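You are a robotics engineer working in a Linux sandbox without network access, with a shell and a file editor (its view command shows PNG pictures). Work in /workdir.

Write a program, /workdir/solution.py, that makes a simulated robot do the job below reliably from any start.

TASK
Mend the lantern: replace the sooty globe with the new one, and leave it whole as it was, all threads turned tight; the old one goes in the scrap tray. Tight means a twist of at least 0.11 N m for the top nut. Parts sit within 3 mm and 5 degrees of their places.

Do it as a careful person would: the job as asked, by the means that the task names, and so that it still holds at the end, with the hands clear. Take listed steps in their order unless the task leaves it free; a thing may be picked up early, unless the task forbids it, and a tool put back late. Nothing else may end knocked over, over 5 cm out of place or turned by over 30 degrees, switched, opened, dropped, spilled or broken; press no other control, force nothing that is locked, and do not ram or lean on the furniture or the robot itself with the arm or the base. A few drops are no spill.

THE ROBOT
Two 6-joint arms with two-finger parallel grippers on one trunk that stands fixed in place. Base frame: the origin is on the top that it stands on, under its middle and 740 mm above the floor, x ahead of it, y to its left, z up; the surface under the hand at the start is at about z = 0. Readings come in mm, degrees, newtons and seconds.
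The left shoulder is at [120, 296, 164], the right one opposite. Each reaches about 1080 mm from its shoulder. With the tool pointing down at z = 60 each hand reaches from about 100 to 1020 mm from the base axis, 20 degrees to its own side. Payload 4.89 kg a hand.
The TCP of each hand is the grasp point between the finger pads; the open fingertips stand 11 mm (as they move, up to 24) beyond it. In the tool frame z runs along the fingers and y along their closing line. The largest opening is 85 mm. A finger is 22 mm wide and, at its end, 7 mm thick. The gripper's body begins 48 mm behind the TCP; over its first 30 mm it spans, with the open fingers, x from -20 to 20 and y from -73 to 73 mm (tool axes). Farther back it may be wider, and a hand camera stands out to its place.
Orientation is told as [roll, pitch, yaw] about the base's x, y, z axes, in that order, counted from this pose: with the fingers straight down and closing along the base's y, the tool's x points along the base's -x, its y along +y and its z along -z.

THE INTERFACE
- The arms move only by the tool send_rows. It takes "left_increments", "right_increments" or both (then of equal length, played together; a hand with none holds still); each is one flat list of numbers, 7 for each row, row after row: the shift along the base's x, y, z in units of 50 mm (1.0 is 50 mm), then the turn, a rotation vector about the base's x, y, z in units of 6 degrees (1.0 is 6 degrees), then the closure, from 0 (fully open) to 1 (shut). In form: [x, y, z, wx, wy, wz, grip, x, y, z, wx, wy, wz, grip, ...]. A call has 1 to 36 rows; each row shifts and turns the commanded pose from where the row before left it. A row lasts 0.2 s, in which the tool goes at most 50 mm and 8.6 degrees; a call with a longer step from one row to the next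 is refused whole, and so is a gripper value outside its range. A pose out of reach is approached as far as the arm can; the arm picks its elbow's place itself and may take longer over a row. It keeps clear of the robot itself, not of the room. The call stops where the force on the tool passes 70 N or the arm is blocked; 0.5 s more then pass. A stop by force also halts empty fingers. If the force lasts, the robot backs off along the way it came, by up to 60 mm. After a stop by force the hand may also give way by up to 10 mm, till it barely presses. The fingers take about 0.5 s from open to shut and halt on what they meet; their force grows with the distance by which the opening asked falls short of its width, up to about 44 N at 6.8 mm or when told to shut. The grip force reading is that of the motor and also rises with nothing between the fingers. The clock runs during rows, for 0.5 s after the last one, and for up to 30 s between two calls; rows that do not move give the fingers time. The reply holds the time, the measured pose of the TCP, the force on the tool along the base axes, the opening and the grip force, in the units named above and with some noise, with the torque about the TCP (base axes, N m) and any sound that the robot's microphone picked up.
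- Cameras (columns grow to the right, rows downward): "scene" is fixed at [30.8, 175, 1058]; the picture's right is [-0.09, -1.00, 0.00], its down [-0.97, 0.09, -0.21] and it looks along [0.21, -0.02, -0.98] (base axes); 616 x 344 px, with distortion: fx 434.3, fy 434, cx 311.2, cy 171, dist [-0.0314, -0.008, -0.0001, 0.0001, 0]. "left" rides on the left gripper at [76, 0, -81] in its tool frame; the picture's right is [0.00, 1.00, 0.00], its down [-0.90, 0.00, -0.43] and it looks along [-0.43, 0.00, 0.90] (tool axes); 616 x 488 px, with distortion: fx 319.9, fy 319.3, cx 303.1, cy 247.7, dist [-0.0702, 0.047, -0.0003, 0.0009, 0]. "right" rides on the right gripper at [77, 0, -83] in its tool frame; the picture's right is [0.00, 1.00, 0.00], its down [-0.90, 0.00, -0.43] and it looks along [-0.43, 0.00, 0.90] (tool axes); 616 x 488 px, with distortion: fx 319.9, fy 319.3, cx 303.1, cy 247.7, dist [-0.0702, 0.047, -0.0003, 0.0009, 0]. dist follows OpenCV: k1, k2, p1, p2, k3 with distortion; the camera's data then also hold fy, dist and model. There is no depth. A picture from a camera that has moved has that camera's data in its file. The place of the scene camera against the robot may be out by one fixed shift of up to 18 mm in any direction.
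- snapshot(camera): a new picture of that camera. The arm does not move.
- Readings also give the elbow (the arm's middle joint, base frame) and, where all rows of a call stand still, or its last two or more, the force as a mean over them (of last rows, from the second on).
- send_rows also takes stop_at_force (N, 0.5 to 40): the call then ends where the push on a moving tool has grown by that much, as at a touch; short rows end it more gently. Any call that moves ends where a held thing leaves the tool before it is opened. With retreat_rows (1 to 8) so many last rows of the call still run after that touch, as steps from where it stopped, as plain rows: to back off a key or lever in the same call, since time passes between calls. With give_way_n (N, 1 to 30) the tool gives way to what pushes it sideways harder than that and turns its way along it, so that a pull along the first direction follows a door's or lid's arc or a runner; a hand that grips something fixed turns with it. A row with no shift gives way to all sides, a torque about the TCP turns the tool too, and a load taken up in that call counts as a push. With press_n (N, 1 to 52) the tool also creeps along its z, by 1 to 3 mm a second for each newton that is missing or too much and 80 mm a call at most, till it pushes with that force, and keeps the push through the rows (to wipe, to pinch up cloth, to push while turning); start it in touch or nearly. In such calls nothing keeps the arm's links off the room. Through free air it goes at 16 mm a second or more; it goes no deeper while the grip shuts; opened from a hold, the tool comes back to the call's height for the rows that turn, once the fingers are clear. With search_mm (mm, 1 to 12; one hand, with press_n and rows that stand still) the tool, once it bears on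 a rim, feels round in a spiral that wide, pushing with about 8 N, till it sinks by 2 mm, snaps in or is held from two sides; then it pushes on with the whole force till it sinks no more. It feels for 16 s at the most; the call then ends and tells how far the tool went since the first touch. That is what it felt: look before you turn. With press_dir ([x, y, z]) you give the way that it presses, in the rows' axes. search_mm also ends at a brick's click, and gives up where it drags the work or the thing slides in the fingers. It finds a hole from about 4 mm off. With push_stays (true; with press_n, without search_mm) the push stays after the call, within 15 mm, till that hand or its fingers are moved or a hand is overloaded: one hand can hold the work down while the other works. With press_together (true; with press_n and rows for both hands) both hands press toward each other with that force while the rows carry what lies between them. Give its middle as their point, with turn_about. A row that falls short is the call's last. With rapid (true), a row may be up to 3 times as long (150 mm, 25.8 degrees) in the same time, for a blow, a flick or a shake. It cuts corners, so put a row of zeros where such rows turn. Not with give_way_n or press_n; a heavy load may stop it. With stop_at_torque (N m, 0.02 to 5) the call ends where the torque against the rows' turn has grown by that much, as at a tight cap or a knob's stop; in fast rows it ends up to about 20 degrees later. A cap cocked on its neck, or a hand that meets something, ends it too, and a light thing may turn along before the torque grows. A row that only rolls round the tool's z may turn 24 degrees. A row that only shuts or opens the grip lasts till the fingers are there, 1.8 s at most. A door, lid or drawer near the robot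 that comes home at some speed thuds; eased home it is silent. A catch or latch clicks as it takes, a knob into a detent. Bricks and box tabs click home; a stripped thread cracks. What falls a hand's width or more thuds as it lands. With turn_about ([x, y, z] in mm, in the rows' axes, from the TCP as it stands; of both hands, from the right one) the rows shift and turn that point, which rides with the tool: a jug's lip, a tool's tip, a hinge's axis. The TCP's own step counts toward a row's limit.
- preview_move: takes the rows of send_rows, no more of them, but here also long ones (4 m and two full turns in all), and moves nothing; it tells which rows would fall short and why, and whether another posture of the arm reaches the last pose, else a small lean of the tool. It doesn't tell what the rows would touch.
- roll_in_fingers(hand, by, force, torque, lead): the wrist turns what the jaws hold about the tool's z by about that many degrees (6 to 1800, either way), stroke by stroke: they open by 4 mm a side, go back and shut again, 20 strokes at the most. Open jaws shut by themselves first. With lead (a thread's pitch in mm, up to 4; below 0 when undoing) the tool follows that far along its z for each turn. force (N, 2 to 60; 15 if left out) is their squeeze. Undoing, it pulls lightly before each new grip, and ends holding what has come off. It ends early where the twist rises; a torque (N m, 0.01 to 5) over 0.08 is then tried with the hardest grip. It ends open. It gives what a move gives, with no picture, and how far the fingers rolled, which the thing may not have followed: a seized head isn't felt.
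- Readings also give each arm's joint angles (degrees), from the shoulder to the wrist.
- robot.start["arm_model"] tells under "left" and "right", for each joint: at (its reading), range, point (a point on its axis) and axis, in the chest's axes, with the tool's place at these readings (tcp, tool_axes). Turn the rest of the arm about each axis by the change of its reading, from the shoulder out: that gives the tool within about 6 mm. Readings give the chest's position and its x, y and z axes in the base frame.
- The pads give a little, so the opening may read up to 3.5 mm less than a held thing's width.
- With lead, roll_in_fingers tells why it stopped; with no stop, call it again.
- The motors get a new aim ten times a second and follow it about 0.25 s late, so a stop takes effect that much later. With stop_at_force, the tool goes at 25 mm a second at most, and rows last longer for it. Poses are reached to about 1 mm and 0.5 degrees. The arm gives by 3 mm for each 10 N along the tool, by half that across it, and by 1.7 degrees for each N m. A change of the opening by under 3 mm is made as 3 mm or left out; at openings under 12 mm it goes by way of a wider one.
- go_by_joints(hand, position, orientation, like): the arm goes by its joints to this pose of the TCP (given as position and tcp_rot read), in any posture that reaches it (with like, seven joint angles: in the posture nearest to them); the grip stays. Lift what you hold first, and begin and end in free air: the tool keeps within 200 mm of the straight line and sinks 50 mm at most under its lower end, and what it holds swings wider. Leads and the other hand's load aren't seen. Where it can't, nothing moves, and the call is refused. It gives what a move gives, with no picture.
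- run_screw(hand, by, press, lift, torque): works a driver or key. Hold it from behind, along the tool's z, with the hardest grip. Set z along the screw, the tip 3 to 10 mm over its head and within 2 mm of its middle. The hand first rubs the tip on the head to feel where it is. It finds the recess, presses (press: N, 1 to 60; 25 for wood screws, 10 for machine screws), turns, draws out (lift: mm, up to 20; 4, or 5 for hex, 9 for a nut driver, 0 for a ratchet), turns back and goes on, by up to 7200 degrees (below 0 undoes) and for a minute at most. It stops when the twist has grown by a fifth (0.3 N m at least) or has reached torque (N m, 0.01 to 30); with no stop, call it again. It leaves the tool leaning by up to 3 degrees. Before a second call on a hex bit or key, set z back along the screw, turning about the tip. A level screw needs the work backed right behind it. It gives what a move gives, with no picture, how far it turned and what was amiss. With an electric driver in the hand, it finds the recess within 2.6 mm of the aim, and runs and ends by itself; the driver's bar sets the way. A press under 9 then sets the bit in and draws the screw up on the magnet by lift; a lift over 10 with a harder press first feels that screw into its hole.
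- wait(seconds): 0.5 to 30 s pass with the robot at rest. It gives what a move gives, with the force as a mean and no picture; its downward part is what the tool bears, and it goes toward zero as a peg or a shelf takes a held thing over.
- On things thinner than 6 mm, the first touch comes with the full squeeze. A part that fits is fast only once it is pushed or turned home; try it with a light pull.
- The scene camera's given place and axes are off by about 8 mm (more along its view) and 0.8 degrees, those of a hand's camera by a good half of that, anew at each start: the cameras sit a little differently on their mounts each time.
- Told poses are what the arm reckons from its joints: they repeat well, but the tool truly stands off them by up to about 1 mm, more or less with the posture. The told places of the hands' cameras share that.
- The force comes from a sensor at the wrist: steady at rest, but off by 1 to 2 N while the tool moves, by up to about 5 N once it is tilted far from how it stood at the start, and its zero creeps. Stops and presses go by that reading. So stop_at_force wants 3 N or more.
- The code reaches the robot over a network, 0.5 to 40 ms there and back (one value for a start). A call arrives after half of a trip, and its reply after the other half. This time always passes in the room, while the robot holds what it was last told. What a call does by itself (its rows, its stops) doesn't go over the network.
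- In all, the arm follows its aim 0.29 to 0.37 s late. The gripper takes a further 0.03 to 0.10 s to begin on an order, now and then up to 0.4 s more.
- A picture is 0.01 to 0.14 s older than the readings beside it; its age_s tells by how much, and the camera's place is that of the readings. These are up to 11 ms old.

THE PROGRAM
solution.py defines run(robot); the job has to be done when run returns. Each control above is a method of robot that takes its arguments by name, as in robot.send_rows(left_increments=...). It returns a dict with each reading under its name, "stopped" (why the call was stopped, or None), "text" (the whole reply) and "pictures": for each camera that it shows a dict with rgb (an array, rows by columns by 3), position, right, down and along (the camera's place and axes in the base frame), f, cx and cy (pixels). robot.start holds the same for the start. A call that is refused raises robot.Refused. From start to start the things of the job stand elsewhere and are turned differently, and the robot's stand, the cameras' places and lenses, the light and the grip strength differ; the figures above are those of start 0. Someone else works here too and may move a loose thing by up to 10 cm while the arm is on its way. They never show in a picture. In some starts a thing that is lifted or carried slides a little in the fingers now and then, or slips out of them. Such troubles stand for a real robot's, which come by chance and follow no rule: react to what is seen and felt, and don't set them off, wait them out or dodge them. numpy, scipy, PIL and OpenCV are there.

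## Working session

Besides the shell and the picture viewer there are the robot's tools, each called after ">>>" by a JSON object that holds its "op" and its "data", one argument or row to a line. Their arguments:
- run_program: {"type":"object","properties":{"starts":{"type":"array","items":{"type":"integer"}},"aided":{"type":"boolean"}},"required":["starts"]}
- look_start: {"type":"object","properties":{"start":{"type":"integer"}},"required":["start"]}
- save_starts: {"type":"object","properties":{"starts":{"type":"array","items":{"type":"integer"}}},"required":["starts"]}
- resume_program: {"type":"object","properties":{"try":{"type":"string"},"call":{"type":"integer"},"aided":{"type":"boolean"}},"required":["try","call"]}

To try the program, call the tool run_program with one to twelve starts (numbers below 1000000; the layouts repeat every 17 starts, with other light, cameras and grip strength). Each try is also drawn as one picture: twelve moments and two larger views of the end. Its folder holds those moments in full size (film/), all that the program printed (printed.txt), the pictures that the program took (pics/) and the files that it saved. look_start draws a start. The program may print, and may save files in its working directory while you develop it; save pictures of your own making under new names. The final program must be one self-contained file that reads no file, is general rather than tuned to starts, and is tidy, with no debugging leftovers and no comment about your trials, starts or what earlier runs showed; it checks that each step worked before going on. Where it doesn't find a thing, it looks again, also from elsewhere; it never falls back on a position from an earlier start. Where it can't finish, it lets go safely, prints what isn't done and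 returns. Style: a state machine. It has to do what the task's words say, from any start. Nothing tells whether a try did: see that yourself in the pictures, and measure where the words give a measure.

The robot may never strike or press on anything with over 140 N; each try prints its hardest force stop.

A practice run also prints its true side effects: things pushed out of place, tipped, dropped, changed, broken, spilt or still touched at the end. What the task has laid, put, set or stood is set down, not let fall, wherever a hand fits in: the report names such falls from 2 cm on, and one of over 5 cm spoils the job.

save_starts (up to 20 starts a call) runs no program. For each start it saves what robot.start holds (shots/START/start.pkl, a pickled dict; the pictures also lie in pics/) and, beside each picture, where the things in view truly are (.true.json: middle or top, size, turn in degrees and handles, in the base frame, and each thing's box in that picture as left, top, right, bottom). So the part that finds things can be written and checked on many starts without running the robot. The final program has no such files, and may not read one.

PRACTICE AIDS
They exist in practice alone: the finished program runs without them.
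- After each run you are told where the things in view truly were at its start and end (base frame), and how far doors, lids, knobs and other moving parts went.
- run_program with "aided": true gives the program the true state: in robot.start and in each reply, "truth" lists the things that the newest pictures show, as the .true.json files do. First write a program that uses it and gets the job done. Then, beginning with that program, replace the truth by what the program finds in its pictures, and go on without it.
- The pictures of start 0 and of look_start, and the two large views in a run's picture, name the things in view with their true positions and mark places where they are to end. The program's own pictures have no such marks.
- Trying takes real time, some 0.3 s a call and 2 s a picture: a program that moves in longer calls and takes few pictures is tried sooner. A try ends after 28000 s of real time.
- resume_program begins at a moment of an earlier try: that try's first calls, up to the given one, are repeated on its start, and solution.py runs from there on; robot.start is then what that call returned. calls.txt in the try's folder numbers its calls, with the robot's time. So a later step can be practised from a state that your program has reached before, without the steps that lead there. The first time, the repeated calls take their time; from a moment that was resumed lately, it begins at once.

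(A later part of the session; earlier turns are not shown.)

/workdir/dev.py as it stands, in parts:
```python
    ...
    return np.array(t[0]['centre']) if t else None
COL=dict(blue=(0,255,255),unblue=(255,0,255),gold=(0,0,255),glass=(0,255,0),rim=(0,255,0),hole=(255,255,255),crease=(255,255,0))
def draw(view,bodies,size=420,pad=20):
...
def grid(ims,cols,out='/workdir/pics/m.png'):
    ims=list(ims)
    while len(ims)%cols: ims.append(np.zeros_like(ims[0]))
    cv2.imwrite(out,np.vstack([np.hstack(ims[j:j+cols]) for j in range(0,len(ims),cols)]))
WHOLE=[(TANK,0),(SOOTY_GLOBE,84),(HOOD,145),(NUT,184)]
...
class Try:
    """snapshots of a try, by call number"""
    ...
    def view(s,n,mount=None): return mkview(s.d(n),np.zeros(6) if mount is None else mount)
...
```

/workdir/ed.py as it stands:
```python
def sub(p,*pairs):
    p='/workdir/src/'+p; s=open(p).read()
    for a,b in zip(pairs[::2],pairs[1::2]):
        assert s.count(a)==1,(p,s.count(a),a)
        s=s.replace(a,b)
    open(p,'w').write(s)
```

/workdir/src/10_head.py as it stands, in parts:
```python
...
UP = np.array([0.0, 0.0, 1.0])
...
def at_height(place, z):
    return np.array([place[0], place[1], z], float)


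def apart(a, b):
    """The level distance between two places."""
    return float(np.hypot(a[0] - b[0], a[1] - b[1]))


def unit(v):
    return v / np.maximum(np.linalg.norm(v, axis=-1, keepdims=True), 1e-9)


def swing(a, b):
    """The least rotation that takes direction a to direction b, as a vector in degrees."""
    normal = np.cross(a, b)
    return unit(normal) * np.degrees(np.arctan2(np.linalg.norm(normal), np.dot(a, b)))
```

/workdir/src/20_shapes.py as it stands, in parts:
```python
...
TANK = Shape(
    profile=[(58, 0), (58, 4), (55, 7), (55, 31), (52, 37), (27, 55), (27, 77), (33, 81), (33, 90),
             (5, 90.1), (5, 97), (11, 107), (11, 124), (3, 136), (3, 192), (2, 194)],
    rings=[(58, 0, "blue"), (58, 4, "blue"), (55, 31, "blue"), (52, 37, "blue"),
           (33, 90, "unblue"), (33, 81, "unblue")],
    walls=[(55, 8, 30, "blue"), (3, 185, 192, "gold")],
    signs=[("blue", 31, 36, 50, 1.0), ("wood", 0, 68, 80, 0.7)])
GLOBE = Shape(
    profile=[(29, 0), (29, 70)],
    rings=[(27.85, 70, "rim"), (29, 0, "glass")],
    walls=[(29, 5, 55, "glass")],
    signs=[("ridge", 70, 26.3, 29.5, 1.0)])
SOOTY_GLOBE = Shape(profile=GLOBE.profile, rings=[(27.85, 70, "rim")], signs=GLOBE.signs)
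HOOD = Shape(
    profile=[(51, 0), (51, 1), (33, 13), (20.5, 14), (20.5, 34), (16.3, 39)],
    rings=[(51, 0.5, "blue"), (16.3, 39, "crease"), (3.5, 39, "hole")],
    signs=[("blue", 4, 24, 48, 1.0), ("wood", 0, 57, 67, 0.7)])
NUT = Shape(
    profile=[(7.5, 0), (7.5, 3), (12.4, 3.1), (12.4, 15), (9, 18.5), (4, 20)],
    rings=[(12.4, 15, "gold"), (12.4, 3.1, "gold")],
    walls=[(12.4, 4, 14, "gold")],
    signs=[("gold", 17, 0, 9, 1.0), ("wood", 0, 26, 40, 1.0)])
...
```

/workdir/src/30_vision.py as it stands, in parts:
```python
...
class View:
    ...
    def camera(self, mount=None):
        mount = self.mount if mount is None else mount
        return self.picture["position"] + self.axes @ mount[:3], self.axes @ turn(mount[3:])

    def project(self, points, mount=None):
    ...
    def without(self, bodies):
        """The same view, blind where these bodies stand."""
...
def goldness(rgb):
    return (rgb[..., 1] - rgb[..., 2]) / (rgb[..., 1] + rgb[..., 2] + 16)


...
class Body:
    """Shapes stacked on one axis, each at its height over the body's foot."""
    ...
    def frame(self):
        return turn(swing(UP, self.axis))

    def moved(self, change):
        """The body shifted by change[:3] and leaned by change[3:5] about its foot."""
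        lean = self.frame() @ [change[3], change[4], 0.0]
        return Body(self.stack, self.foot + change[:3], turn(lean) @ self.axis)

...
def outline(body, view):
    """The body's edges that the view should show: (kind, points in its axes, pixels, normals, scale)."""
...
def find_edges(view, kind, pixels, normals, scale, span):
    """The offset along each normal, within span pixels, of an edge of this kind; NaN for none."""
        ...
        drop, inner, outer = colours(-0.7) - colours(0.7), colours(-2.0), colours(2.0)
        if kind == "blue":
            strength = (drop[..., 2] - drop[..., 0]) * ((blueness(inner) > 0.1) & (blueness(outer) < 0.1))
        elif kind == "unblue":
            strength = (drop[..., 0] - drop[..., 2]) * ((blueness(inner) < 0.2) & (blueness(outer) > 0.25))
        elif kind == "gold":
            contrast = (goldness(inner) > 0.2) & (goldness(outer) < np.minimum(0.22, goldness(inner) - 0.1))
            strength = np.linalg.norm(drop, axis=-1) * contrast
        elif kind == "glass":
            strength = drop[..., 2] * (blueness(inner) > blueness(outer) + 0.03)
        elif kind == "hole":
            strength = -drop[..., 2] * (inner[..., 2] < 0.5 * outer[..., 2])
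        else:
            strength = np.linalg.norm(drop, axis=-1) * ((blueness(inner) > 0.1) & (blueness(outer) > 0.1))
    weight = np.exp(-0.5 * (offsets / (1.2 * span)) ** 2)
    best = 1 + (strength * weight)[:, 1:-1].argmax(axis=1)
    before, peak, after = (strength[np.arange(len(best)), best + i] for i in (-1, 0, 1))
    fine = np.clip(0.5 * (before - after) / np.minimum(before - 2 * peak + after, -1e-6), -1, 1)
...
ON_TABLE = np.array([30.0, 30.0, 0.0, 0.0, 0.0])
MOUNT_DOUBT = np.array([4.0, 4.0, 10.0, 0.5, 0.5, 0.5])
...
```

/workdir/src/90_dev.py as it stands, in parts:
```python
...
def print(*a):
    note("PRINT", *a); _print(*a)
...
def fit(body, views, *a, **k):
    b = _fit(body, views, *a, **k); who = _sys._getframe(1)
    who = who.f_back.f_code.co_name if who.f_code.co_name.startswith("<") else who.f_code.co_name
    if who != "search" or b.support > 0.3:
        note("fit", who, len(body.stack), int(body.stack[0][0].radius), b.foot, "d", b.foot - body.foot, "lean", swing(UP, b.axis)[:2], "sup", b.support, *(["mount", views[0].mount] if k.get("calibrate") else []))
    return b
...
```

```bash
cd /workdir && cat > lg.py <<'EOF'
import sys,re,glob
d=glob.glob(f'/workdir/runs/{sys.argv[1]}*')[0]; a=int(sys.argv[2]) if len(sys.argv)>2 else 0; b=int(sys.argv[3]) if len(sys.argv)>3 else 10**6
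n=0; seen={}
for l in open(d+'/log.txt'):
    l=l.rstrip()
    m=re.match(r'(\d+) ',l)
    if m: n=int(m[1])
    if ' SNAP ' in l:
        h,t=l.split(' SNAP '); items=re.findall(r'(\w+)(\[[^]]*\]y-?\d+t\d+)',t)
        ch=[k+v.replace('.0','').replace(' ','') for k,v in items if seen.get(k)!=v]; seen.update(items)
        l=h.split()[0]+' '+h.split()[1].split('/')[0]+'..'+h.split('/')[-2][-9:]+' SNAP '+' '.join(ch)
    if not a<=n<=b: continue
    if '* fit' in l:
        s=float(l.split('sup ')[1].split()[0])
        if s<0.3 and 'd [' in l and 'look_past' not in l: continue
        l=l.replace('lean [0. 0.] ','').replace('      * fit','  *')
    l=re.sub(r'stopped in row (\d+).*?: the (\w+ \w+).*',r'STOP \1 \2',l)
    l=l.replace('/move ',' ').replace('stop_at_force','saf').replace('stop_at_torque','sat').replace("'",'').replace(', ',',').replace('/travel/go','/tr')
    l=re.sub(r'^(\d+) [\d.]+ (\w+)/(?:\w+/)+(\w+/\w+) ',r'\1 \2../\3 ',l)
    l=re.sub(r' +',' ',l)
    print(l[:int(sys.argv[4]) if len(sys.argv)>4 else 170])
EOF
python lg.py 014 179 275
```

```text
183 take../rise/go l x7 [277.3,449.1,319.8] [0.4,1.7,15.3] F[-0.4,-0.1,0.1] T-0.01 g84.8/0.1
184 take../overlook/tr l x19 [326.0,-123.9,320.1] [0.1,0.1,-51.0] F[-0.1,0.1,0.1] T0.0 g84.8/0.0
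185 take..past_load SNAP 
 * sight 1 29 [294.17 -83.9 0. ] d [ 1.91 -2.74 0. ] sup 1.00
186 287.9 take/close_in/tr l x9 [293.9,-83.6,99.7] [0.1,0.0,-51.0] F[-0.3,-0.1,0.5] T0.02 g84.8/0.0
187 take..close_in SNAP new[244,-25,35]y-114t0
 * sight 1 29 [243.5 -23.44 0. ] d [-0.67 0.46 0. ] sup 0.86
189 take../rise/go l x7 [293.6,-83.8,320.9] [0.1,0.0,-51.0] F[-0.2,0.0,0.4] T-0.02 g84.8/0.1
190 take../overlook/tr l x4 [277.8,-66.1,319.9] [0.1,0.0,-51.0] F[0.0,0.0,0.3] T-0.01 g84.8/0.1
191 take..past_load SNAP new[242,-23,35]y-115t0
 * sight 1 29 [241.75 -22.25 0. ] d [-1.75 1.19 0. ] sup 1.00
192 294.0 take/close_in/tr l x9 [241.3,-22.2,100.5] [0.1,0.0,-51.0] F[-0.5,0.1,0.4] T0.01 g84.8/0.1
193 take..close_in SNAP 
 * sight 1 29 [241.8 -21.51 0. ] d [0.05 0.74 0. ] sup 0.55
 * sight 1 29 [241.8 -21.51 0. ] d [0.05 0.74 0. ] sup 0.55
194 295.2 take/close_in/go l x2 [241.4,-21.1,95.6] [0.1,0.0,-51.0] F[-0.4,-0.1,0.3] T0.02 g84.8/0.1
195 297.3 take/close_in/feel l x7 {saf: 3.5} [241.5,-21.4,72.9] [0.1,0.0,-51.0] F[-0.1,-0.2,0.8] T0.01 g84.8/0.2
196 take..close_in SNAP 
 * sight 1 29 [241.69 -21.4 0. ] d [-0.11 0.11 0. ] sup 0.47
 * sight 1 29 [241.69 -21.4 0. ] d [-0.11 0.11 0. ] sup 0.47
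197 298.4 take/close_in/settle l x2 [241.5,-21.4,72.9] [0.1,0.0,-51.0] F[0.0,-0.4,0.6] T0.01 g84.8/0.1
198 299.9 take/clasp/grip l x2 [241.5,-21.4,73.1] [0.1,0.0,-51.0] F[-0.2,-0.1,0.4] T0.01 g57.6/25.9
199 301.6 take/lift/feel l x5 {saf: 4.5} [241.4,-21.3,85.1] [0.1,0.0,-51.0] F[-0.1,0.2,-0.3] T-0.02 g57.6/25.8
200 take..past_load SNAP new[242,-22,47]y-115t0
 * look_past_load 1 29 [241.55 -20.36 15. ] d [-0.04 0.94 2.9 ] lean [-0.34 -0.15] sup 0.93
201 take../rise/go l x9 [241.2,-21.1,365.4] [0.1,0.0,-51.0] F[-0.4,-0.3,-0.7] T-0.02 g57.6/26.1
205 seat../overlook/tr l x7 [248.0,80.3,364.8] [0.3,0.3,-40.7] F[-0.5,-0.3,-0.6] T0.0 g57.6/24.8
206 seat..past_load SNAP new[249,80,327]y-107t0
 * look_past_load 1 29 [248.43 81.9 294.73] d [0.56 0.22 0.03] lean [-0.14 -0.21] sup 0.86
 * sight 1 58 [207.67 115.14 0. ] d [ 0.93 -1.24 0. ] sup 0.69
207 308.4 seat/line_up/tr l x7 [207.8,113.6,276.0] [0.3,0.7,-40.7] F[-0.2,0.1,-0.1] T0.01 g57.6/24.6
208 seat..past_load SNAP new[208,114,238]y-107t1
 * look_past_load 1 29 [206.92 115.8 206.26] d [-0.94 0.28 0.32] lean [0.31 0.17] sup 0.83
 * sight 1 58 [207.04 115.59 0. ] d [-0.62 0.45 0. ] sup 0.67
209 309.6 seat/line_up/settle l x2 [207.7,114.5,269.7] [0.3,0.7,-40.7] F[-0.3,-0.1,-0.2] T0.01 g57.6/25.1
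210 310.7 seat/line_up/settle l x2 [207.8,113.4,269.5] [0.3,0.7,-40.7] F[-0.6,-0.1,0.0] T0.01 g57.6/24.6
211 315.8 seat/slide_down/feel l x22 {saf: 3.5} [208.3,113.3,164.9] [0.3,0.7,-40.7] F[-0.2,0.2,-0.1] T0.01 g57.6/24.4
212 317.0 seat/slide_down/feel l x14 {saf: 3.5} [208.0,113.4,163.8] [0.3,0.8,-40.7] F[-1.0,0.4,0.4] T0.01 g57.6/24.8 STOP 3 force on
 * slide new globe True 10.06 [-1. 0.4 0.4]
213 318.1 seat/slide_down l x2 [208.1,113.7,167.5] [0.3,0.7,-40.7] F[-0.3,0.4,-0.5] T-0.01 g57.6/24.9
214 319.1 seat/slide_down l x2 [208.7,114.1,167.8] [0.3,0.7,-40.7] F[-0.5,0.1,-0.7] T0.0 g57.6/24.7
215 320.8 seat/slide_down/feel l x15 {saf: 3.5} [208.1,114.0,163.8] [0.2,0.8,-40.7] F[-0.9,0.3,0.1] T0.0 g57.6/24.4 STOP 6 force on
 * slide new globe True 10.06 [-0.9 0.3 0.1]
216 321.9 seat/slide_down l x2 [208.3,114.1,167.6] [0.3,0.7,-40.7] F[0.1,0.1,-0.3] T-0.01 g57.6/25.0
217 323.0 seat/slide_down l x2 [207.3,114.3,168.6] [0.3,0.7,-40.7] F[-0.3,0.0,-0.6] T-0.01 g57.6/24.5
218 324.9 seat/slide_down/feel l x15 {saf: 3.5} [207.3,114.5,162.6] [0.3,0.8,-40.7] F[-1.4,0.2,0.3] T0.02 g57.6/25.0 STOP 7 force on
 * slide new globe True 8.86 [-1.4 0.2 0.3]
219 325.9 seat/slide_down l x2 [207.3,114.9,166.8] [0.3,0.7,-40.7] F[-0.3,0.0,-0.3] T-0.01 g57.6/24.8
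220 327.0 seat/slide_down l x2 [206.2,113.9,166.5] [0.3,0.7,-40.7] F[-0.2,0.0,-0.8] T0.0 g57.6/25.0
221 328.6 seat/slide_down/feel l x14 {saf: 3.5} [206.3,113.9,162.4] [0.3,0.7,-40.7] F[-0.4,0.0,-0.4] T0.01 g57.6/24.7 STOP 6 force on
 * slide new globe True 8.66 [-0.4 0. -0.4]
222 329.7 seat/slide_down l x2 [206.4,113.9,167.0] [0.3,0.7,-41.2] F[-0.3,-0.1,-0.8] T-0.02 g57.6/24.5
223 330.8 seat/slide_down l x2 [206.2,112.9,166.6] [0.3,0.7,-41.2] F[0.1,0.2,-0.7] T0.0 g57.6/25.1
224 332.3 seat/slide_down/feel l x14 {saf: 3.5} [206.9,113.4,163.2] [0.4,0.8,-41.2] F[0.1,0.8,0.2] T0.0 g57.6/25.2 STOP 5 force on
 * slide new globe True 9.46 [0.1 0.8 0.2]
225 333.4 seat/slide_down l x2 [206.9,112.5,167.8] [0.3,0.7,-41.2] F[-0.3,-0.2,-0.7] T-0.02 g57.6/25.1
226 334.5 seat/slide_down l x2 [207.4,112.5,167.2] [0.3,0.7,-40.7] F[-0.3,0.1,-0.2] T-0.01 g57.6/24.9
227 336.0 seat/slide_down/feel l x14 {saf: 3.5} [207.7,112.5,164.2] [0.3,0.7,-40.7] F[-0.7,0.5,0.3] T0.0 g57.6/25.1 STOP 5 force on
 * slide new globe True 10.46 [-0.7 0.5 0.3]
228 337.1 seat/slide_down l x2 [207.7,112.3,168.0] [0.3,0.7,-40.7] F[-0.2,0.1,-0.3] T-0.01 g57.6/24.8
229 338.1 seat/slide_down l x2 [208.6,112.2,168.8] [0.3,0.7,-40.7] F[-0.4,-0.3,-0.5] T0.01 g57.6/24.7
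230 339.7 seat/slide_down/feel l x15 {saf: 3.5} [208.9,112.3,164.5] [0.3,0.6,-40.7] F[-0.2,0.1,0.9] T0.0 g57.6/24.7 STOP 5 force on
 * slide new globe True 10.75 [-0.2 0.1 0.9]
231 340.8 seat/slide_down l x2 [208.8,113.0,168.3] [0.3,0.7,-40.7] F[-0.4,0.1,-0.4] T0.0 g57.6/24.7
232 341.9 seat/slide_down l x2 [207.9,115.8,168.1] [0.3,0.7,-40.7] F[-0.6,-0.3,-0.3] T-0.01 g57.6/25.3
233 343.7 seat/slide_down/feel l x15 {saf: 3.5} [207.8,115.6,163.1] [0.2,0.7,-40.7] F[-1.2,-0.3,0.5] T0.01 g57.6/24.6 STOP 6 force on
 * slide new globe True 9.35 [-1.2 -0.3 0.5]
234 344.8 seat/slide_down l x2 [208.0,115.6,167.4] [0.3,0.7,-40.7] F[-0.1,-0.1,-0.5] T-0.01 g57.6/24.5
235 345.9 seat/slide_down l x2 [205.9,114.9,167.1] [0.3,0.7,-40.7] F[-0.5,0.1,-0.7] T-0.01 g57.6/24.9
236 348.2 seat/slide_down/feel l x14 {saf: 3.5} [206.0,114.9,157.4] [0.3,0.7,-40.7] F[0.1,0.0,0.6] T0.03 g57.6/25.3 STOP 9 force on
 * slide new globe True 3.66 [0.1 0. 0.6]
237 349.3 seat/slide_down l x2 [206.1,114.8,161.5] [0.3,0.7,-40.7] F[0.1,-0.2,-0.5] T-0.02 g57.6/25.0
238 350.4 seat/slide_down l x2 [206.0,113.5,161.4] [0.7,0.8,-41.2] F[0.7,2.8,0.4] T0.01 g57.6/24.6
239 352.0 seat/slide_down/feel l x11 {saf: 3.5} [205.7,113.5,157.8] [0.8,0.8,-41.2] F[-0.1,0.4,0.7] T0.0 g57.6/24.0 STOP 6 force on
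 * slide new globe True 4.07 [-0.1 0.4 0.7]
240 353.1 seat/slide_down l x2 [205.5,113.3,161.0] [0.8,0.7,-41.2] F[1.2,2.4,-1.1] T0.0 g57.6/24.3
241 354.2 seat/slide_down l x2 [207.2,111.7,161.7] [0.8,0.6,-40.8] F[0.8,3.3,-0.5] T-0.01 g57.6/25.5
242 355.7 seat/slide_down/feel l x11 {saf: 3.5} [207.6,111.4,158.8] [0.8,0.5,-40.8] F[-0.6,0.3,0.7] T-0.01 g57.6/24.7 STOP 5 force on
 * slide new globe True 5.06 [-0.6 0.3 0.7]
243 356.8 seat/slide_down l x2 [207.9,111.3,161.8] [0.5,0.7,-40.8] F[1.8,2.3,-1.7] T-0.05 g57.6/25.0
244 357.9 seat/slide_down l x2 [209.6,111.3,162.9] [0.0,0.9,-40.8] F[-2.1,1.3,-0.3] T-0.05 g57.6/24.8
245 359.4 seat/slide_down/feel l x12 {saf: 3.5} [209.5,111.4,159.3] [0.1,0.7,-40.8] F[-0.9,0.4,0.8] T0.01 g57.6/24.9 STOP 5 force on
 * slide new globe True 5.55 [-0.9 0.4 0.8]
246 360.5 seat/slide_down l x2 [209.3,111.5,163.2] [0.1,0.6,-40.8] F[-0.4,-0.1,-0.7] T0.0 g57.6/24.9
247 361.6 seat/slide_down l x2 [209.8,114.3,163.6] [0.1,0.6,-40.8] F[0.0,0.0,-0.1] T0.0 g57.6/25.4
 * PRINT seat: the new globe does not go down to its seat
248 363.7 recover/rise/go l x7 [209.6,114.6,365.2] [0.1,0.7,-40.8] F[0.2,0.1,-0.4] T-0.02 g57.6/24.9
249 364.8 recover/let_go/grip r x2 [370.0,-439.7,399.9] [-0.1,-0.1,0.0] F[0.0,0.8,0.4] T-0.01 g85.1/0.1
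250 369.5 survey/use/tr l x20 [370.1,438.9,399.7] [0.2,0.0,0.0] F[-0.1,0.1,-0.6] T-0.01 g57.6/24.7
252 371.6 survey/tr r x7 [329.8,-300.3,400.1] [-0.3,29.8,0.0] F[0.2,-0.7,-0.2] T-0.02 g85.1/0.0
253 survey..53 survey SNAP new[369,439,362]y-66t4
254 373.7 survey/use/tr r x7 [369.6,-440.0,400.4] [-0.1,-0.2,0.0] F[0.0,0.7,0.3] T-0.02 g85.1/0.0
256 377.4 survey/tr l x15 [329.8,139.3,399.8] [0.3,30.0,0.0] F[-0.2,-1.0,-0.4] T-0.14 g57.6/24.7
257 survey..57 survey SNAP new[310,140,367]y-70t34
259 380.7 survey/tr l x13 [399.8,378.9,399.7] [0.4,20.3,0.3] F[-0.3,-1.1,-0.4] T-0.08 g57.6/24.9
260 survey..60 survey SNAP new[386,379,364]y-68t24
261 382.6 survey/use/tr l x6 [369.9,439.3,400.0] [0.2,0.1,0.3] F[0.1,0.0,-0.4] T-0.01 g57.6/24.6
263 385.9 survey/tr r x13 [399.6,-59.6,399.7] [0.1,19.8,0.0] F[-0.2,-0.3,-0.2] T-0.01 g85.1/0.0
264 survey..64 survey SNAP new[369,439,362]y-66t4
 * search 1 58 [201.69 121.7 2.22] d [-6.31 27.7 2.22] sup 0.75
 * search 1 58 [201.69 121.64 2.26] d [5.69 5.64 2.26] sup 0.75
 * search 1 58 [201.68 121.72 2.15] d [ 3.68 -20.28 2.15] sup 0.75
 * search 1 58 [ 76.88 -399.68 3.79] d [ -7.12 -27.68 3.79] sup 0.79
 * search 1 58 [208.92 113.77 1.38] d [-11.08 -18.23 1.38] sup 0.55
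 * search 1 58 [208.91 113.77 1.32] d [2.91 3.77 1.32] sup 0.52
 * search 1 58 [203.35 116.08 1.72] d [-8.65 14.08 1.72] sup 0.66
 * search 1 58 [203.34 116.08 1.67] d [ 5.34 -7.92 1.67] sup 0.65
 * search 1 51 [363.55 221.05 -9.66] d [-0.45 -4.95 -9.66] sup 0.90
 * search 1 51 [363.56 221.06 -9.68] d [11.56 17.06 -9.68] sup 0.88
 * search 1 51 [356.67 232.25 -7.18] d [ 0.67 6.25 -7.18] sup 0.92
 * search 1 51 [356.67 232.26 -7.21] d [-21.33 -5.74 -7.21] sup 0.92
 * search 1 12 [386.05 76.25 4.9 ] d [ 4.05 -5.75 4.9 ] sup 0.67
 * search 1 12 [392.38 68.21 -0.22] d [ 2.38 -13.79 -0.22] sup 0.58
 * search 1 12 [387.08 76.27 1.61] d [ 3.08 -3.73 1.61] sup 0.64
265 392.9 plan/use/tr r x13 [369.6,-439.3,399.7] [-0.1,-0.2,0.1] F[0.2,0.4,0.1] T-0.01 g85.1/0.0
269 seat../overlook/tr l x19 [245.6,80.5,365.0] [-0.1,0.1,-40.7] F[-0.1,0.4,-0.4] T0.0 g57.6/24.7
270 seat..past_load SNAP new[245,81,327]y-107t4
 * look_past_load 1 29 [242.54 84.52 295.06] d [-2.42 2.66 -0.17] lean [2.42 2.46] sup 0.85
 * sight 1 58 [207.57 114.94 0. ] d [ 3.29 -2.61 0. ] sup 0.68
271 399.6 seat/line_up/tr l x7 [207.2,112.7,276.2] [-0.3,-3.1,-40.7] F[-0.3,0.2,-0.2] T0.02 g57.6/24.4
272 seat..past_load SNAP new[208,112,238]y-107t1
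 * look_past_load 1 29 [207.08 114.41 206.18] d [0.14 0.43 0.09] lean [0.39 0.19] sup 0.77
 * sight 1 58 [207.42 115.45 0. ] d [-0.15 0.51 0. ] sup 0.71
273 400.8 seat/line_up/settle l x2 [207.4,113.4,270.1] [-0.3,-3.1,-40.7] F[-0.1,0.4,-0.2] T0.02 g57.6/24.2
274 401.9 seat/line_up/settle l x2 [207.4,113.3,270.1] [-0.3,-3.1,-40.7] F[0.3,0.3,-0.3] T0.02 g57.6/25.0
275 402.9 seat/line_up/settle l x2 [207.4,114.3,269.8] [-0.3,-3.1,-40.7] F[0.2,0.3,-0.3] T0.01 g57.6/24.9
```

```bash
cd /workdir && cat > ba.py <<'EOF'
"""bundle adjustment of ring sizes against truth"""
from dev import *
import sys, scipy.sparse as sp
NAMES={'lantern tank':('TANK',97),'sooty globe':('SOOTY_GLOBE',35),'new globe':('GLOBE',35),'lantern hood':('HOOD',19.5),'top nut':('NUT',10)}
SEAT={'sooty globe':84,'new globe':84,'lantern hood':145,'top nut':184}
def bodies(d):
    T={t['name']:t for t in d['truth'] or [] if 'centre' in t and t['name'] in NAMES}
    out=[]
    if 'lantern tank' in T:
        c=at_height(T.pop('lantern tank')['centre'],0); st=[(TANK,0)]; ok=True
        for n in list(T):
            t=T[n]; z=t['centre'][2]-NAMES[n][1]
            if apart(t['centre'],c)<3 and abs(z-SEAT[n])<0.8: st.append((globals()[NAMES[n][0]],SEAT[n])); T.pop(n)
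            elif apart(t['centre'],c)<3 and abs(z-SEAT[n])<8: ok=False; T.pop(n)
        if ok: out.append(('tank',Body(st,c),False))
    for n,t in T.items():
        f=np.array(t['centre'],float)-[0,0,NAMES[n][1]]; held=f[2]>6
        if not held: f[2]=4 if f[2]>2.5 else 0
        if t['tilt']<=1: out.append((n,Body([(globals()[NAMES[n][0]],0)],f),held))
    return out
def mount_of(T,cam):
    ls=[l for l in open(T.dir+'/log.txt')]; m=None; side=None
    for l in ls:
        if ' SNAP ' in l: side=l.split(' SNAP ')[1].split()[0]
        if 'mount' in l and side==cam: m=np.array([float(x) for x in l.split('mount')[1].strip(' []\n').split()])
    return m
def load(names):
    obs=[]; mounts={}
    for name in names:
        T=Try(name)
        for cam in ('left','right'):
            m=mount_of(T,cam)
            if m is None: continue
            mounts[name,cam]=m; seen=set()
            for n,s in T.snaps.items():
                if s['cam']!=cam or T.who[n].startswith('survey'): continue
                key=(tuple(np.round(np.array(s['pos'])/8)),round(s['rot'][2]/10),round(s['gap']/10),len(s['truth']))
                if key in seen: continue
                seen.add(key); v=T.view(n,m); bs=bodies(T.d(n))
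                for nm,b,held in bs:
                    eye=v.camera()[0]
                    if np.linalg.norm(b.foot-eye)>520 or apart(b.foot,eye)>170: continue
                    w=v.without([x for k,x,h in bs if k!=nm and (h or not held)]); w.rgb=v.rgb
                    obs.append(dict(run=(name,cam),n=n,name=nm,body=b,held=held,view=w,key=(name,nm,n) if held else (name,nm,tuple(b.foot))))
    return obs,mounts
if __name__=='__main__':
    obs,mounts=load(sys.argv[1:]); print(len(obs),'obs')
    off={o['key']:np.zeros(5) for o in obs}; dim={}; bias={}
    for it,span in enumerate((5,4,3,2,2,2)):
        idx={}; prior=[]
        def col(k,sig,cur):
            if k not in idx: idx[k]=len(idx); prior.append((sig,cur))
            return idx[k]
        R=[];I=[];J=[];V=[];lab=[];row=0;cnt={}
        for o in obs:
            v=o['view']; b=o['body'].moved(off[o['key']]); fr=b.frame(); m=mounts[o['run']]
            for shape,z in b.stack:
              sname=[k for k in ('TANK','GLOBE','SOOTY_GLOBE','HOOD','NUT') if globals()[k] is shape][0]
              for kind,loc,px,nr,sc in outline(b,v):
                rad=round(float(np.hypot(*loc[0,:2])),2); ring=np.ptp(loc[:,2])<1e-6
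                if ring and any(abs(r-rad)<.01 and abs(h+z-loc[0,2])<.01 and k==kind for r,h,k in shape.rings): L=(sname,kind,rad,round(loc[0,2]-z,1))
                elif not ring and any(abs(r-rad)<.01 and k==kind for r,l,h,k in shape.walls): L=(sname,kind,rad,'wall')
                else: continue
                d=dim.setdefault(L,np.zeros(2)); out=unit(loc*[1,1,0])@fr.T
                P=b.foot+loc@fr.T+d[0]*out+d[1]*b.axis; px=v.project(P); bk=bias.setdefault(kind,0.)
                o_=find_edges(v,kind,px+bk*nr,nr,sc,span); ok=np.isfinite(o_)
                c=cnt.setdefault(L,[0,0]); c[0]+=len(ok); c[1]+=(np.abs(o_[ok])<1).sum()
                if not ok.any(): continue
                P,px,nr,out,o_=P[ok],px[ok],nr[ok],out[ok],o_[ok]; k=len(P)
                sl=lambda dP:((v.project(P+0.01*dP)-px)*nr).sum(1)/0.01
                cols=[(col((L,0),2,d[0]),sl(out)),(col(('bias',kind),0.5,bk),np.ones(k))]
                if ring: cols.append((col((L,1),2,d[1]),sl(b.axis)))
                f=off[o['key']]
                for a in range(3 if o['held'] else 2): cols.append((col((o['key'],a),0.1 if a==2 else 0.15,f[a]),sl(np.eye(3)[a])))
                if o['held']:
                    for a in range(2): cols.append((col((o['key'],3+a),0.15,f[3+a]),sl(np.radians(1)*np.cross(np.eye(3)[a],P-b.foot))))
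                for a in range(6): cols.append((col((o['run'],a),MOUNT_DOUBT[a],m[a]),((v.project(P,m+0.01*np.eye(6)[a])-px)*nr).sum(1)/0.01))
                for c_,val in cols: I.append(row+np.arange(k)); J.append(np.full(k,c_)); V.append(val)
                R.append(-o_); lab+=[L]*k; row+=k
        A=sp.csr_matrix((np.concatenate(V),(np.concatenate(I),np.concatenate(J)))); r=np.concatenate(R); sig,cur=np.array(prior).T; x=np.zeros(len(sig))
        for wd in (span/2,span/3,span/4,span/4):
            w=1/(1+((r+A@x)/wd)**2); N=(A.T@sp.diags(w)@A).toarray()+np.diag(sig**-2.); x=-np.linalg.solve(N,A.T@(w*r)+cur/sig**2)
        for (k,a),i in idx.items():
            if k=='bias': bias[a]+=x[i]
            elif k in dim: dim[k][a]+=x[i]
            elif k in off: off[k][a]+=x[i]
            else: mounts[k][a]+=x[i]
        res=r+A@x; print(it,len(r),np.median(np.abs(res)))
    print(mounts); print({k:round(v,2) for k,v in bias.items()})
    for L in sorted(dim,key=str):
        s=np.array([l==L for l in lab]); print(L,dim[L],'n',cnt[L][0],'sup %.2f'%(cnt[L][1]/cnt[L][0]),'mad %.2f'%(np.median(np.abs(res[s])) if s.any() else 0))
    print('offsets rms',np.sqrt(np.mean([v**2 for v in off.values()],axis=0)))
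EOF
time python ba.py 014
```

```text
57 obs
0 5795 0.3246545245308615
1 5746 0.3135916719910555
2 5708 0.30247836560394814
3 5656 0.29962748224860924
4 5649 0.2952899232760627
5 5644 0.29312862930274697
{('014', 'left'): array([ -5.63,  -1.17, -13.06,  -0.32,   0.1 ,   0.31])}
{'blue': np.float64(0.37), 'crease': np.float64(0.14), 'gold': np.float64(0.08), 'glass': np.float64(-0.04), 'hole': np.float64(-0.44), 'unblue': np.float64(-0.14), 'rim': np.float64(-0.17)}
('GLOBE', 'glass', 29.0, 'wall') [0.34 0.  ] n 119 sup 0.79 mad 0.28
('GLOBE', 'glass', 29.0, np.float64(0.0)) [ 0.45 -0.61] n 233 sup 0.84 mad 0.30
('GLOBE', 'rim', 27.85, np.float64(70.0)) [-0.25 -1.66] n 554 sup 0.99 mad 0.20
('HOOD', 'blue', 51.0, np.float64(0.5)) [-1.34 -1.53] n 1137 sup 0.72 mad 0.29
('HOOD', 'crease', 16.3, np.float64(39.0)) [-0.31 -0.97] n 488 sup 0.74 mad 0.40
('HOOD', 'hole', 3.5, np.float64(39.0)) [-0.1  -0.84] n 151 sup 0.84 mad 0.20
('NUT', 'gold', 12.4, 'wall') [-0.25  0.  ] n 128 sup 0.50 mad 0.98
('NUT', 'gold', 12.4, np.float64(15.0)) [-0.08 -2.11] n 224 sup 0.61 mad 0.62
('NUT', 'gold', 12.4, np.float64(3.1)) [-0.92 -2.04] n 194 sup 0.38 mad 0.77
('SOOTY_GLOBE', 'rim', 27.85, np.float64(70.0)) [-0.19 -1.51] n 287 sup 0.82 mad 0.45
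('TANK', 'blue', 52.0, np.float64(37.0)) [-0.12 -0.39] n 15 sup 0.87 mad 0.32
('TANK', 'blue', 55.0, 'wall') [-0.3  0. ] n 4 sup 0.75 mad 0.58
('TANK', 'blue', 55.0, np.float64(31.0)) [-0.85  0.08] n 389 sup 0.87 mad 0.20
('TANK', 'blue', 58.0, np.float64(0.0)) [-0.36  3.11] n 901 sup 0.92 mad 0.34
('TANK', 'blue', 58.0, np.float64(4.0)) [-0.3   0.44] n 803 sup 0.96 mad 0.29
('TANK', 'gold', 3.0, 'wall') [0.01 0.  ] n 48 sup 0.69 mad 0.39
('TANK', 'unblue', 33.0, np.float64(81.0)) [1.32 8.86] n 236 sup 0.67 mad 0.44
('TANK', 'unblue', 33.0, np.float64(90.0)) [ 1.43 -2.08] n 173 sup 0.83 mad 0.16
offsets rms [0.31 0.27 0.03 0.07 0.09]
real	0m5.283s
user	0m5.110s
sys	0m0.297s
```

```bash
cd /workdir && cat > t6.py <<'EOF'
from dev import *
T=Try('014'); m=np.array([-5.63,-1.17,-13.06,-0.32,0.1,0.31])
def crop(n,P,w,size=560):
    v=T.view(n,m); c=v.project(np.array(P,float)); s=size/(2*w)
    M=np.array([[-s,0,size/2+s*c[0]],[0,-s,size/2+s*c[1]]])
    return cv2.warpAffine(T.d(n)['pic']['rgb'][:,:,::-1],M,(size,size),flags=cv2.INTER_CUBIC)
grid([crop(206,[206,115,110],70),crop(208,[206,115,160],130),crop(152,[206,115,120],130),crop(196,[242,-22,30],130),crop(98,[207,118,200],70),crop(111,[389,74,10],50)],3)
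EOF
python t6.py
```

```text
(no output)
```

View /workdir/pics/m.png

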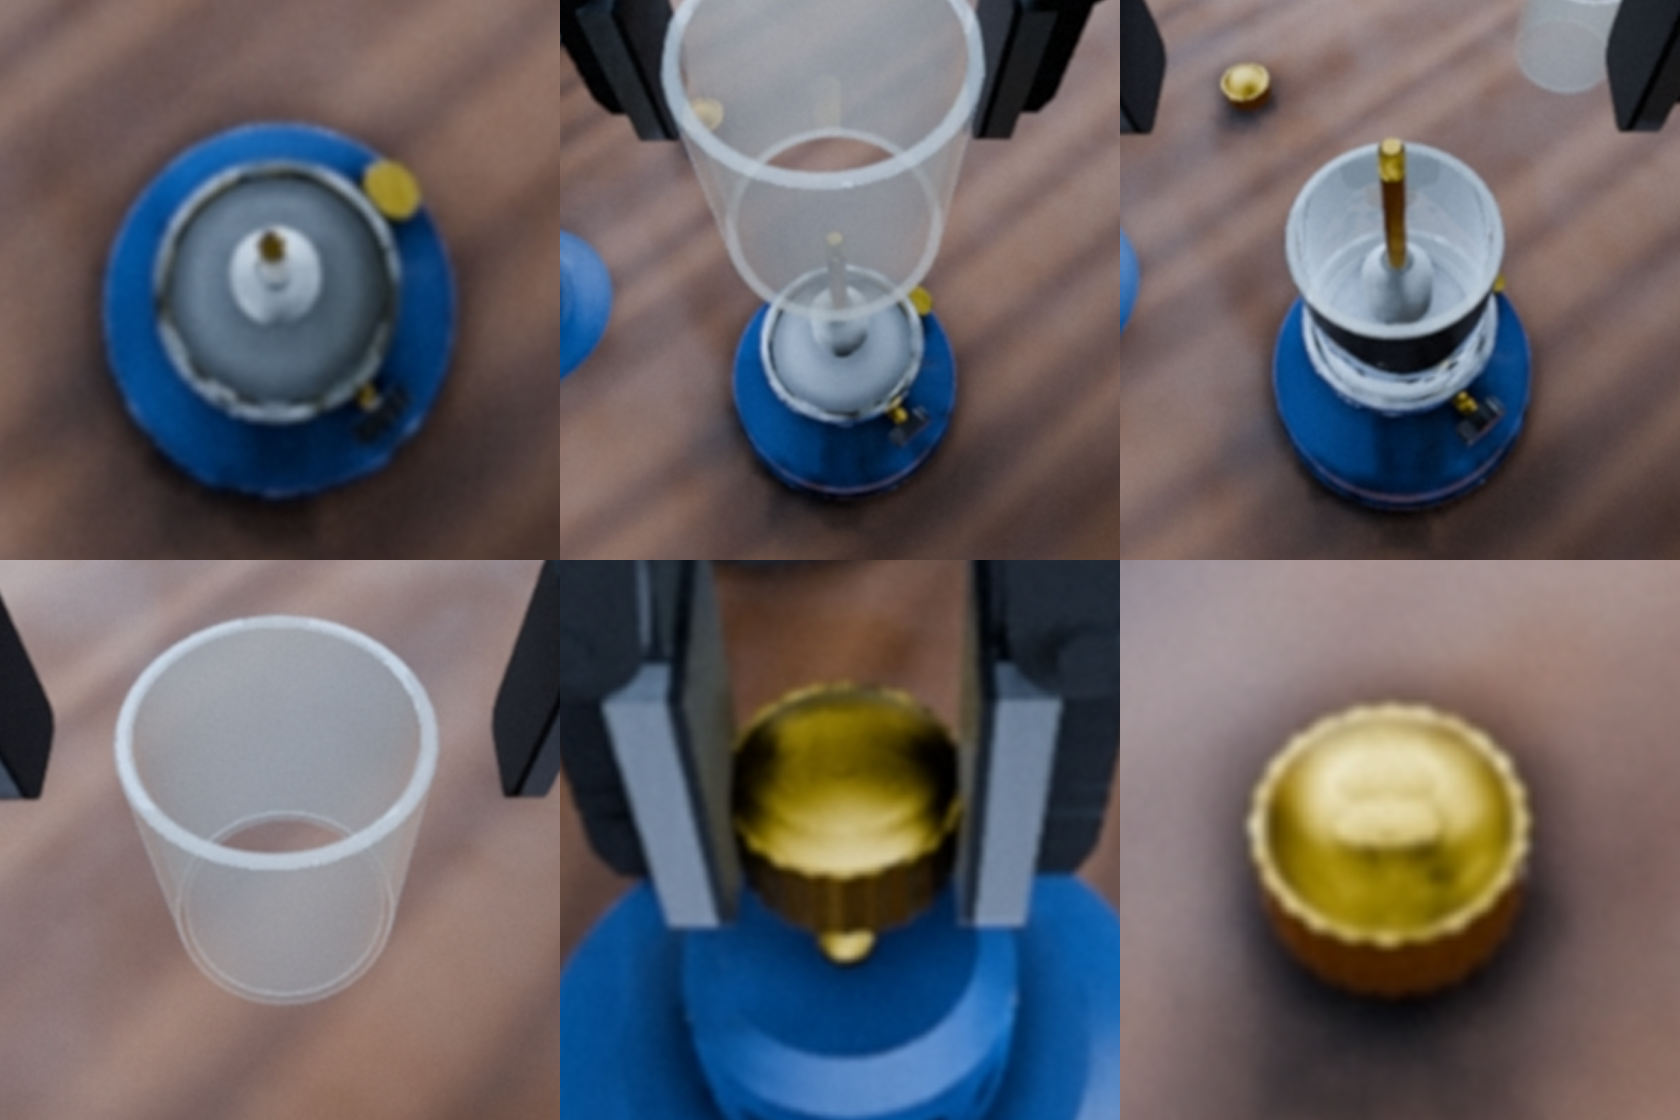

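```bash
cd /workdir && python - <<'EOF'
from ed import sub
sub('20_shapes.py','''    rings=[(58, 0, "blue"), (58, 4, "blue"), (55, 31, "blue"), (52, 37, "blue"),
           (33, 90, "unblue"), (33, 81, "unblue")],''','''    rings=[(58, 2, "blue"), (58, 5, "blue"), (54.5, 32, "blue"), (34.2, 90, "unblue")],''',
'''(58, 0), (58, 4), (55, 7), (55, 31), (52, 37), (27, 55), (27, 77), (33, 81), (33, 90),''','''(58, 2), (58, 5), (54.5, 8), (54.5, 32), (51, 38), (27, 55), (27, 77), (33, 81), (34.2, 90),''',
'walls=[(55, 8, 30, "blue")','walls=[(54.5, 9, 30, "blue")',
'rings=[(12.4, 15, "gold"), (12.4, 3.1, "gold")],\n    walls=[(12.4, 4, 14, "gold")],','rings=[(12.4, 15, "gleam"), (12.4, 3.1, "gold")],\n    walls=[(12.4, 4, 14, "gold")],')
sub('30_vision.py','''        elif kind == "glass":
''','''        elif kind == "gleam":
            strength = (drop[..., 1] - 0.6 * drop[..., 2]) * (goldness(inner) > 0.2)
        elif kind == "glass":
''')
EOF
python - <<'EOF'
s=open('/workdir/ba.py').read()
s=s.replace("if ring: cols.append((col((L,1),2,d[1]),sl(b.axis)))","if ring: cols.append((col((L,1),0.003 if L[:2]==('GLOBE','rim') else 2,d[1]),sl(b.axis)))").replace("col(('bias',kind),0.5,bk)","col(('bias',kind),0.001,bk)").replace("(5,4,3,2,2,2)","(7,6,5,4,3,3,2,2,2)").replace("round(loc[0,2]-z,1))","float(round(loc[0,2]-z,1)))").replace("; print(it,len(r),np.median(np.abs(res)))","").replace("; print({k:round(v,2) for k,v in bias.items()})","; print('mad',np.median(np.abs(res)))")
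open('/workdir/ba.py','w').write(s)
EOF
python ba.py 014
```

```text
57 obs
{('014', 'left'): array([ -5.62,  -0.28, -14.35,  -0.28,   0.1 ,   0.31])}
mad 0.2961279191855744
('GLOBE', 'glass', 29.0, 'wall') [0.29 0.  ] n 120 sup 0.80 mad 0.28
('GLOBE', 'glass', 29.0, 0.0) [0.37 0.93] n 234 sup 0.84 mad 0.30
('GLOBE', 'rim', 27.85, 70.0) [-0.38 -0.  ] n 555 sup 0.99 mad 0.22
('HOOD', 'blue', 51.0, 0.5) [-1.21  0.31] n 1146 sup 0.71 mad 0.29
('HOOD', 'crease', 16.3, 39.0) [-0.27  0.77] n 492 sup 0.73 mad 0.40
('HOOD', 'hole', 3.5, 39.0) [-0.3   0.87] n 156 sup 0.81 mad 0.19
('NUT', 'gleam', 12.4, 15.0) [ 0.05 -0.2 ] n 365 sup 0.61 mad 0.66
('NUT', 'gold', 12.4, 'wall') [-0.26  0.  ] n 128 sup 0.49 mad 0.99
('NUT', 'gold', 12.4, 3.1) [-0.77 -0.16] n 197 sup 0.39 mad 0.66
('SOOTY_GLOBE', 'rim', 27.85, 70.0) [-0.32  0.15] n 288 sup 0.82 mad 0.43Traceback (most recent call last):
  File "/workdir/ba.py", line 91, in <module>
    s=np.array([l==L for l in lab]); print(L,dim[L],'n',cnt[L][0],'sup %.2f'%(cnt[L][1]/cnt[L][0]),'mad %.2f'%(np.median(np.abs(res[s])) if s.any() else 0))
                                                        ~~~^^^
KeyError: ('TANK', 'blue', 54.5, 'wall')
```

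```bash
cd /workdir && sed -i 's/for L in sorted(dim,key=str):/for L in sorted(cnt,key=str):/' ba.py && python ba.py 014 | tail -8 && python - <<'EOF'
from ed import sub
sub('20_shapes.py','(27.85, 70, "rim"), (29, 0, "glass")','(27.5, 70, "rim"), (29.3, 0.9, "glass")','walls=[(29, 5, 55, "glass")]','walls=[(29.3, 5, 55, "glass")]','rings=[(27.85, 70, "rim")]','rings=[(27.5, 70, "rim")]',
'profile=[(29, 0), (29, 70)]','profile=[(29.3, 0.9), (29.3, 70)]',
'(51, 0), (51, 1), (33, 13)','(49.8, 0), (49.8, 1), (33, 13)','(51, 0.5, "blue"), (16.3, 39, "crease"), (3.5, 39, "hole")','(49.8, 0.8, "blue"), (16, 39.7, "crease"), (3.2, 39.8, "hole")')
EOF
sed -i "s/^COL=dict(/COL=dict(gleam=(0,128,255),/" dev.py
cat > t7.py <<'EOF'
from dev import *
T=Try('014'); m=np.zeros(6)
vs=[T.view(n,m) for n in (22,26,28,30)]
b=fit(Body(WHOLE,np.array([208,117,0.])),vs[:1],spans=(12,9,6,4,2),calibrate=True)
b=fit(b,vs,spans=(20,15,12,8,5,3,2,2),calibrate=True); print(b.foot,b.support,m)
ims=[draw(v,[b]) for v in vs[1:3]]
for n,st,f,dbt in ((35,WHOLE,(203,116,0),ON_TABLE),(98,[(NUT,0)],(207,118,198),[2]*5),(103,[(NUT,0)],(431,35,292),[2]*5),(111,[(NUT,0)],(389,74,0),ON_TABLE),(127,[(HOOD,0)],(207,116,199.5),[2]*5),(200,[(GLOBE,0)],(242,-22,12),[2]*5),(208,[(GLOBE,0)],(208,114,203),[2]*5),(206,[(TANK,0)],(206.4,115.2,0),ON_TABLE),(208,[(TANK,0)],(206.4,115.2,0),ON_TABLE),(155,WHOLE[:2],(206.4,115.2,0),ON_TABLE)):
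    v=T.view(n,m); r=fit(Body(st,np.array(f,float)),[v],np.array(dbt,float)); print(n,r.foot-f,swing(UP,r.axis)[:2],round(r.support,2)); ims.append(draw(v,[r]))
grid(ims,4)
EOF
python t7.py
```

```text
('NUT', 'gold', 12.4, 3.1) [-0.77 -0.16] n 197 sup 0.39 mad 0.66
('SOOTY_GLOBE', 'rim', 27.85, 70.0) [-0.32  0.15] n 288 sup 0.82 mad 0.43
('TANK', 'blue', 54.5, 32.0) [-0.27  1.56] n 331 sup 0.90 mad 0.16
('TANK', 'blue', 58.0, 2.0) [-0.03  2.96] n 978 sup 0.92 mad 0.33
('TANK', 'blue', 58.0, 5.0) [-0.01  1.65] n 910 sup 0.96 mad 0.28
('TANK', 'gold', 3.0, 'wall') [0.06 0.  ] n 48 sup 0.69 mad 0.34
('TANK', 'unblue', 34.2, 90.0) [ 0.05 -0.25] n 274 sup 0.74 mad 0.26
offsets rms [0.32 0.28 0.03 0.07 0.1 ]
[203.85 116.66   0.  ] 0.7990783410138249 [ -4.46  -0.2  -14.09  -0.28  -0.14   0.54]
35 [0.75 0.59 0.  ] [0. 0.] 0.7
98 [-0.13  0.67 -0.01] [1.55 1.02] 0.72
103 [ 1.69 -0.25 -0.58] [-1.29 -2.21] 0.64
111 [1.11 0.62 0.  ] [0. 0.] 0.81
127 [ 0.51  0.27 -0.29] [-0.08 -0.05] 0.82
200 [ 0.96  0.07 -0.18] [-0.3  -0.11] 0.99
208 [ 0.88  0.25 -0.19] [0.24 0.05] 0.83
206 [0.83 0.49 0.  ] [0. 0.] 0.92
208 [0.68 0.3  0.  ] [0. 0.] 0.7
155 [0.92 0.73 0.  ] [0. 0.] 0.77
```

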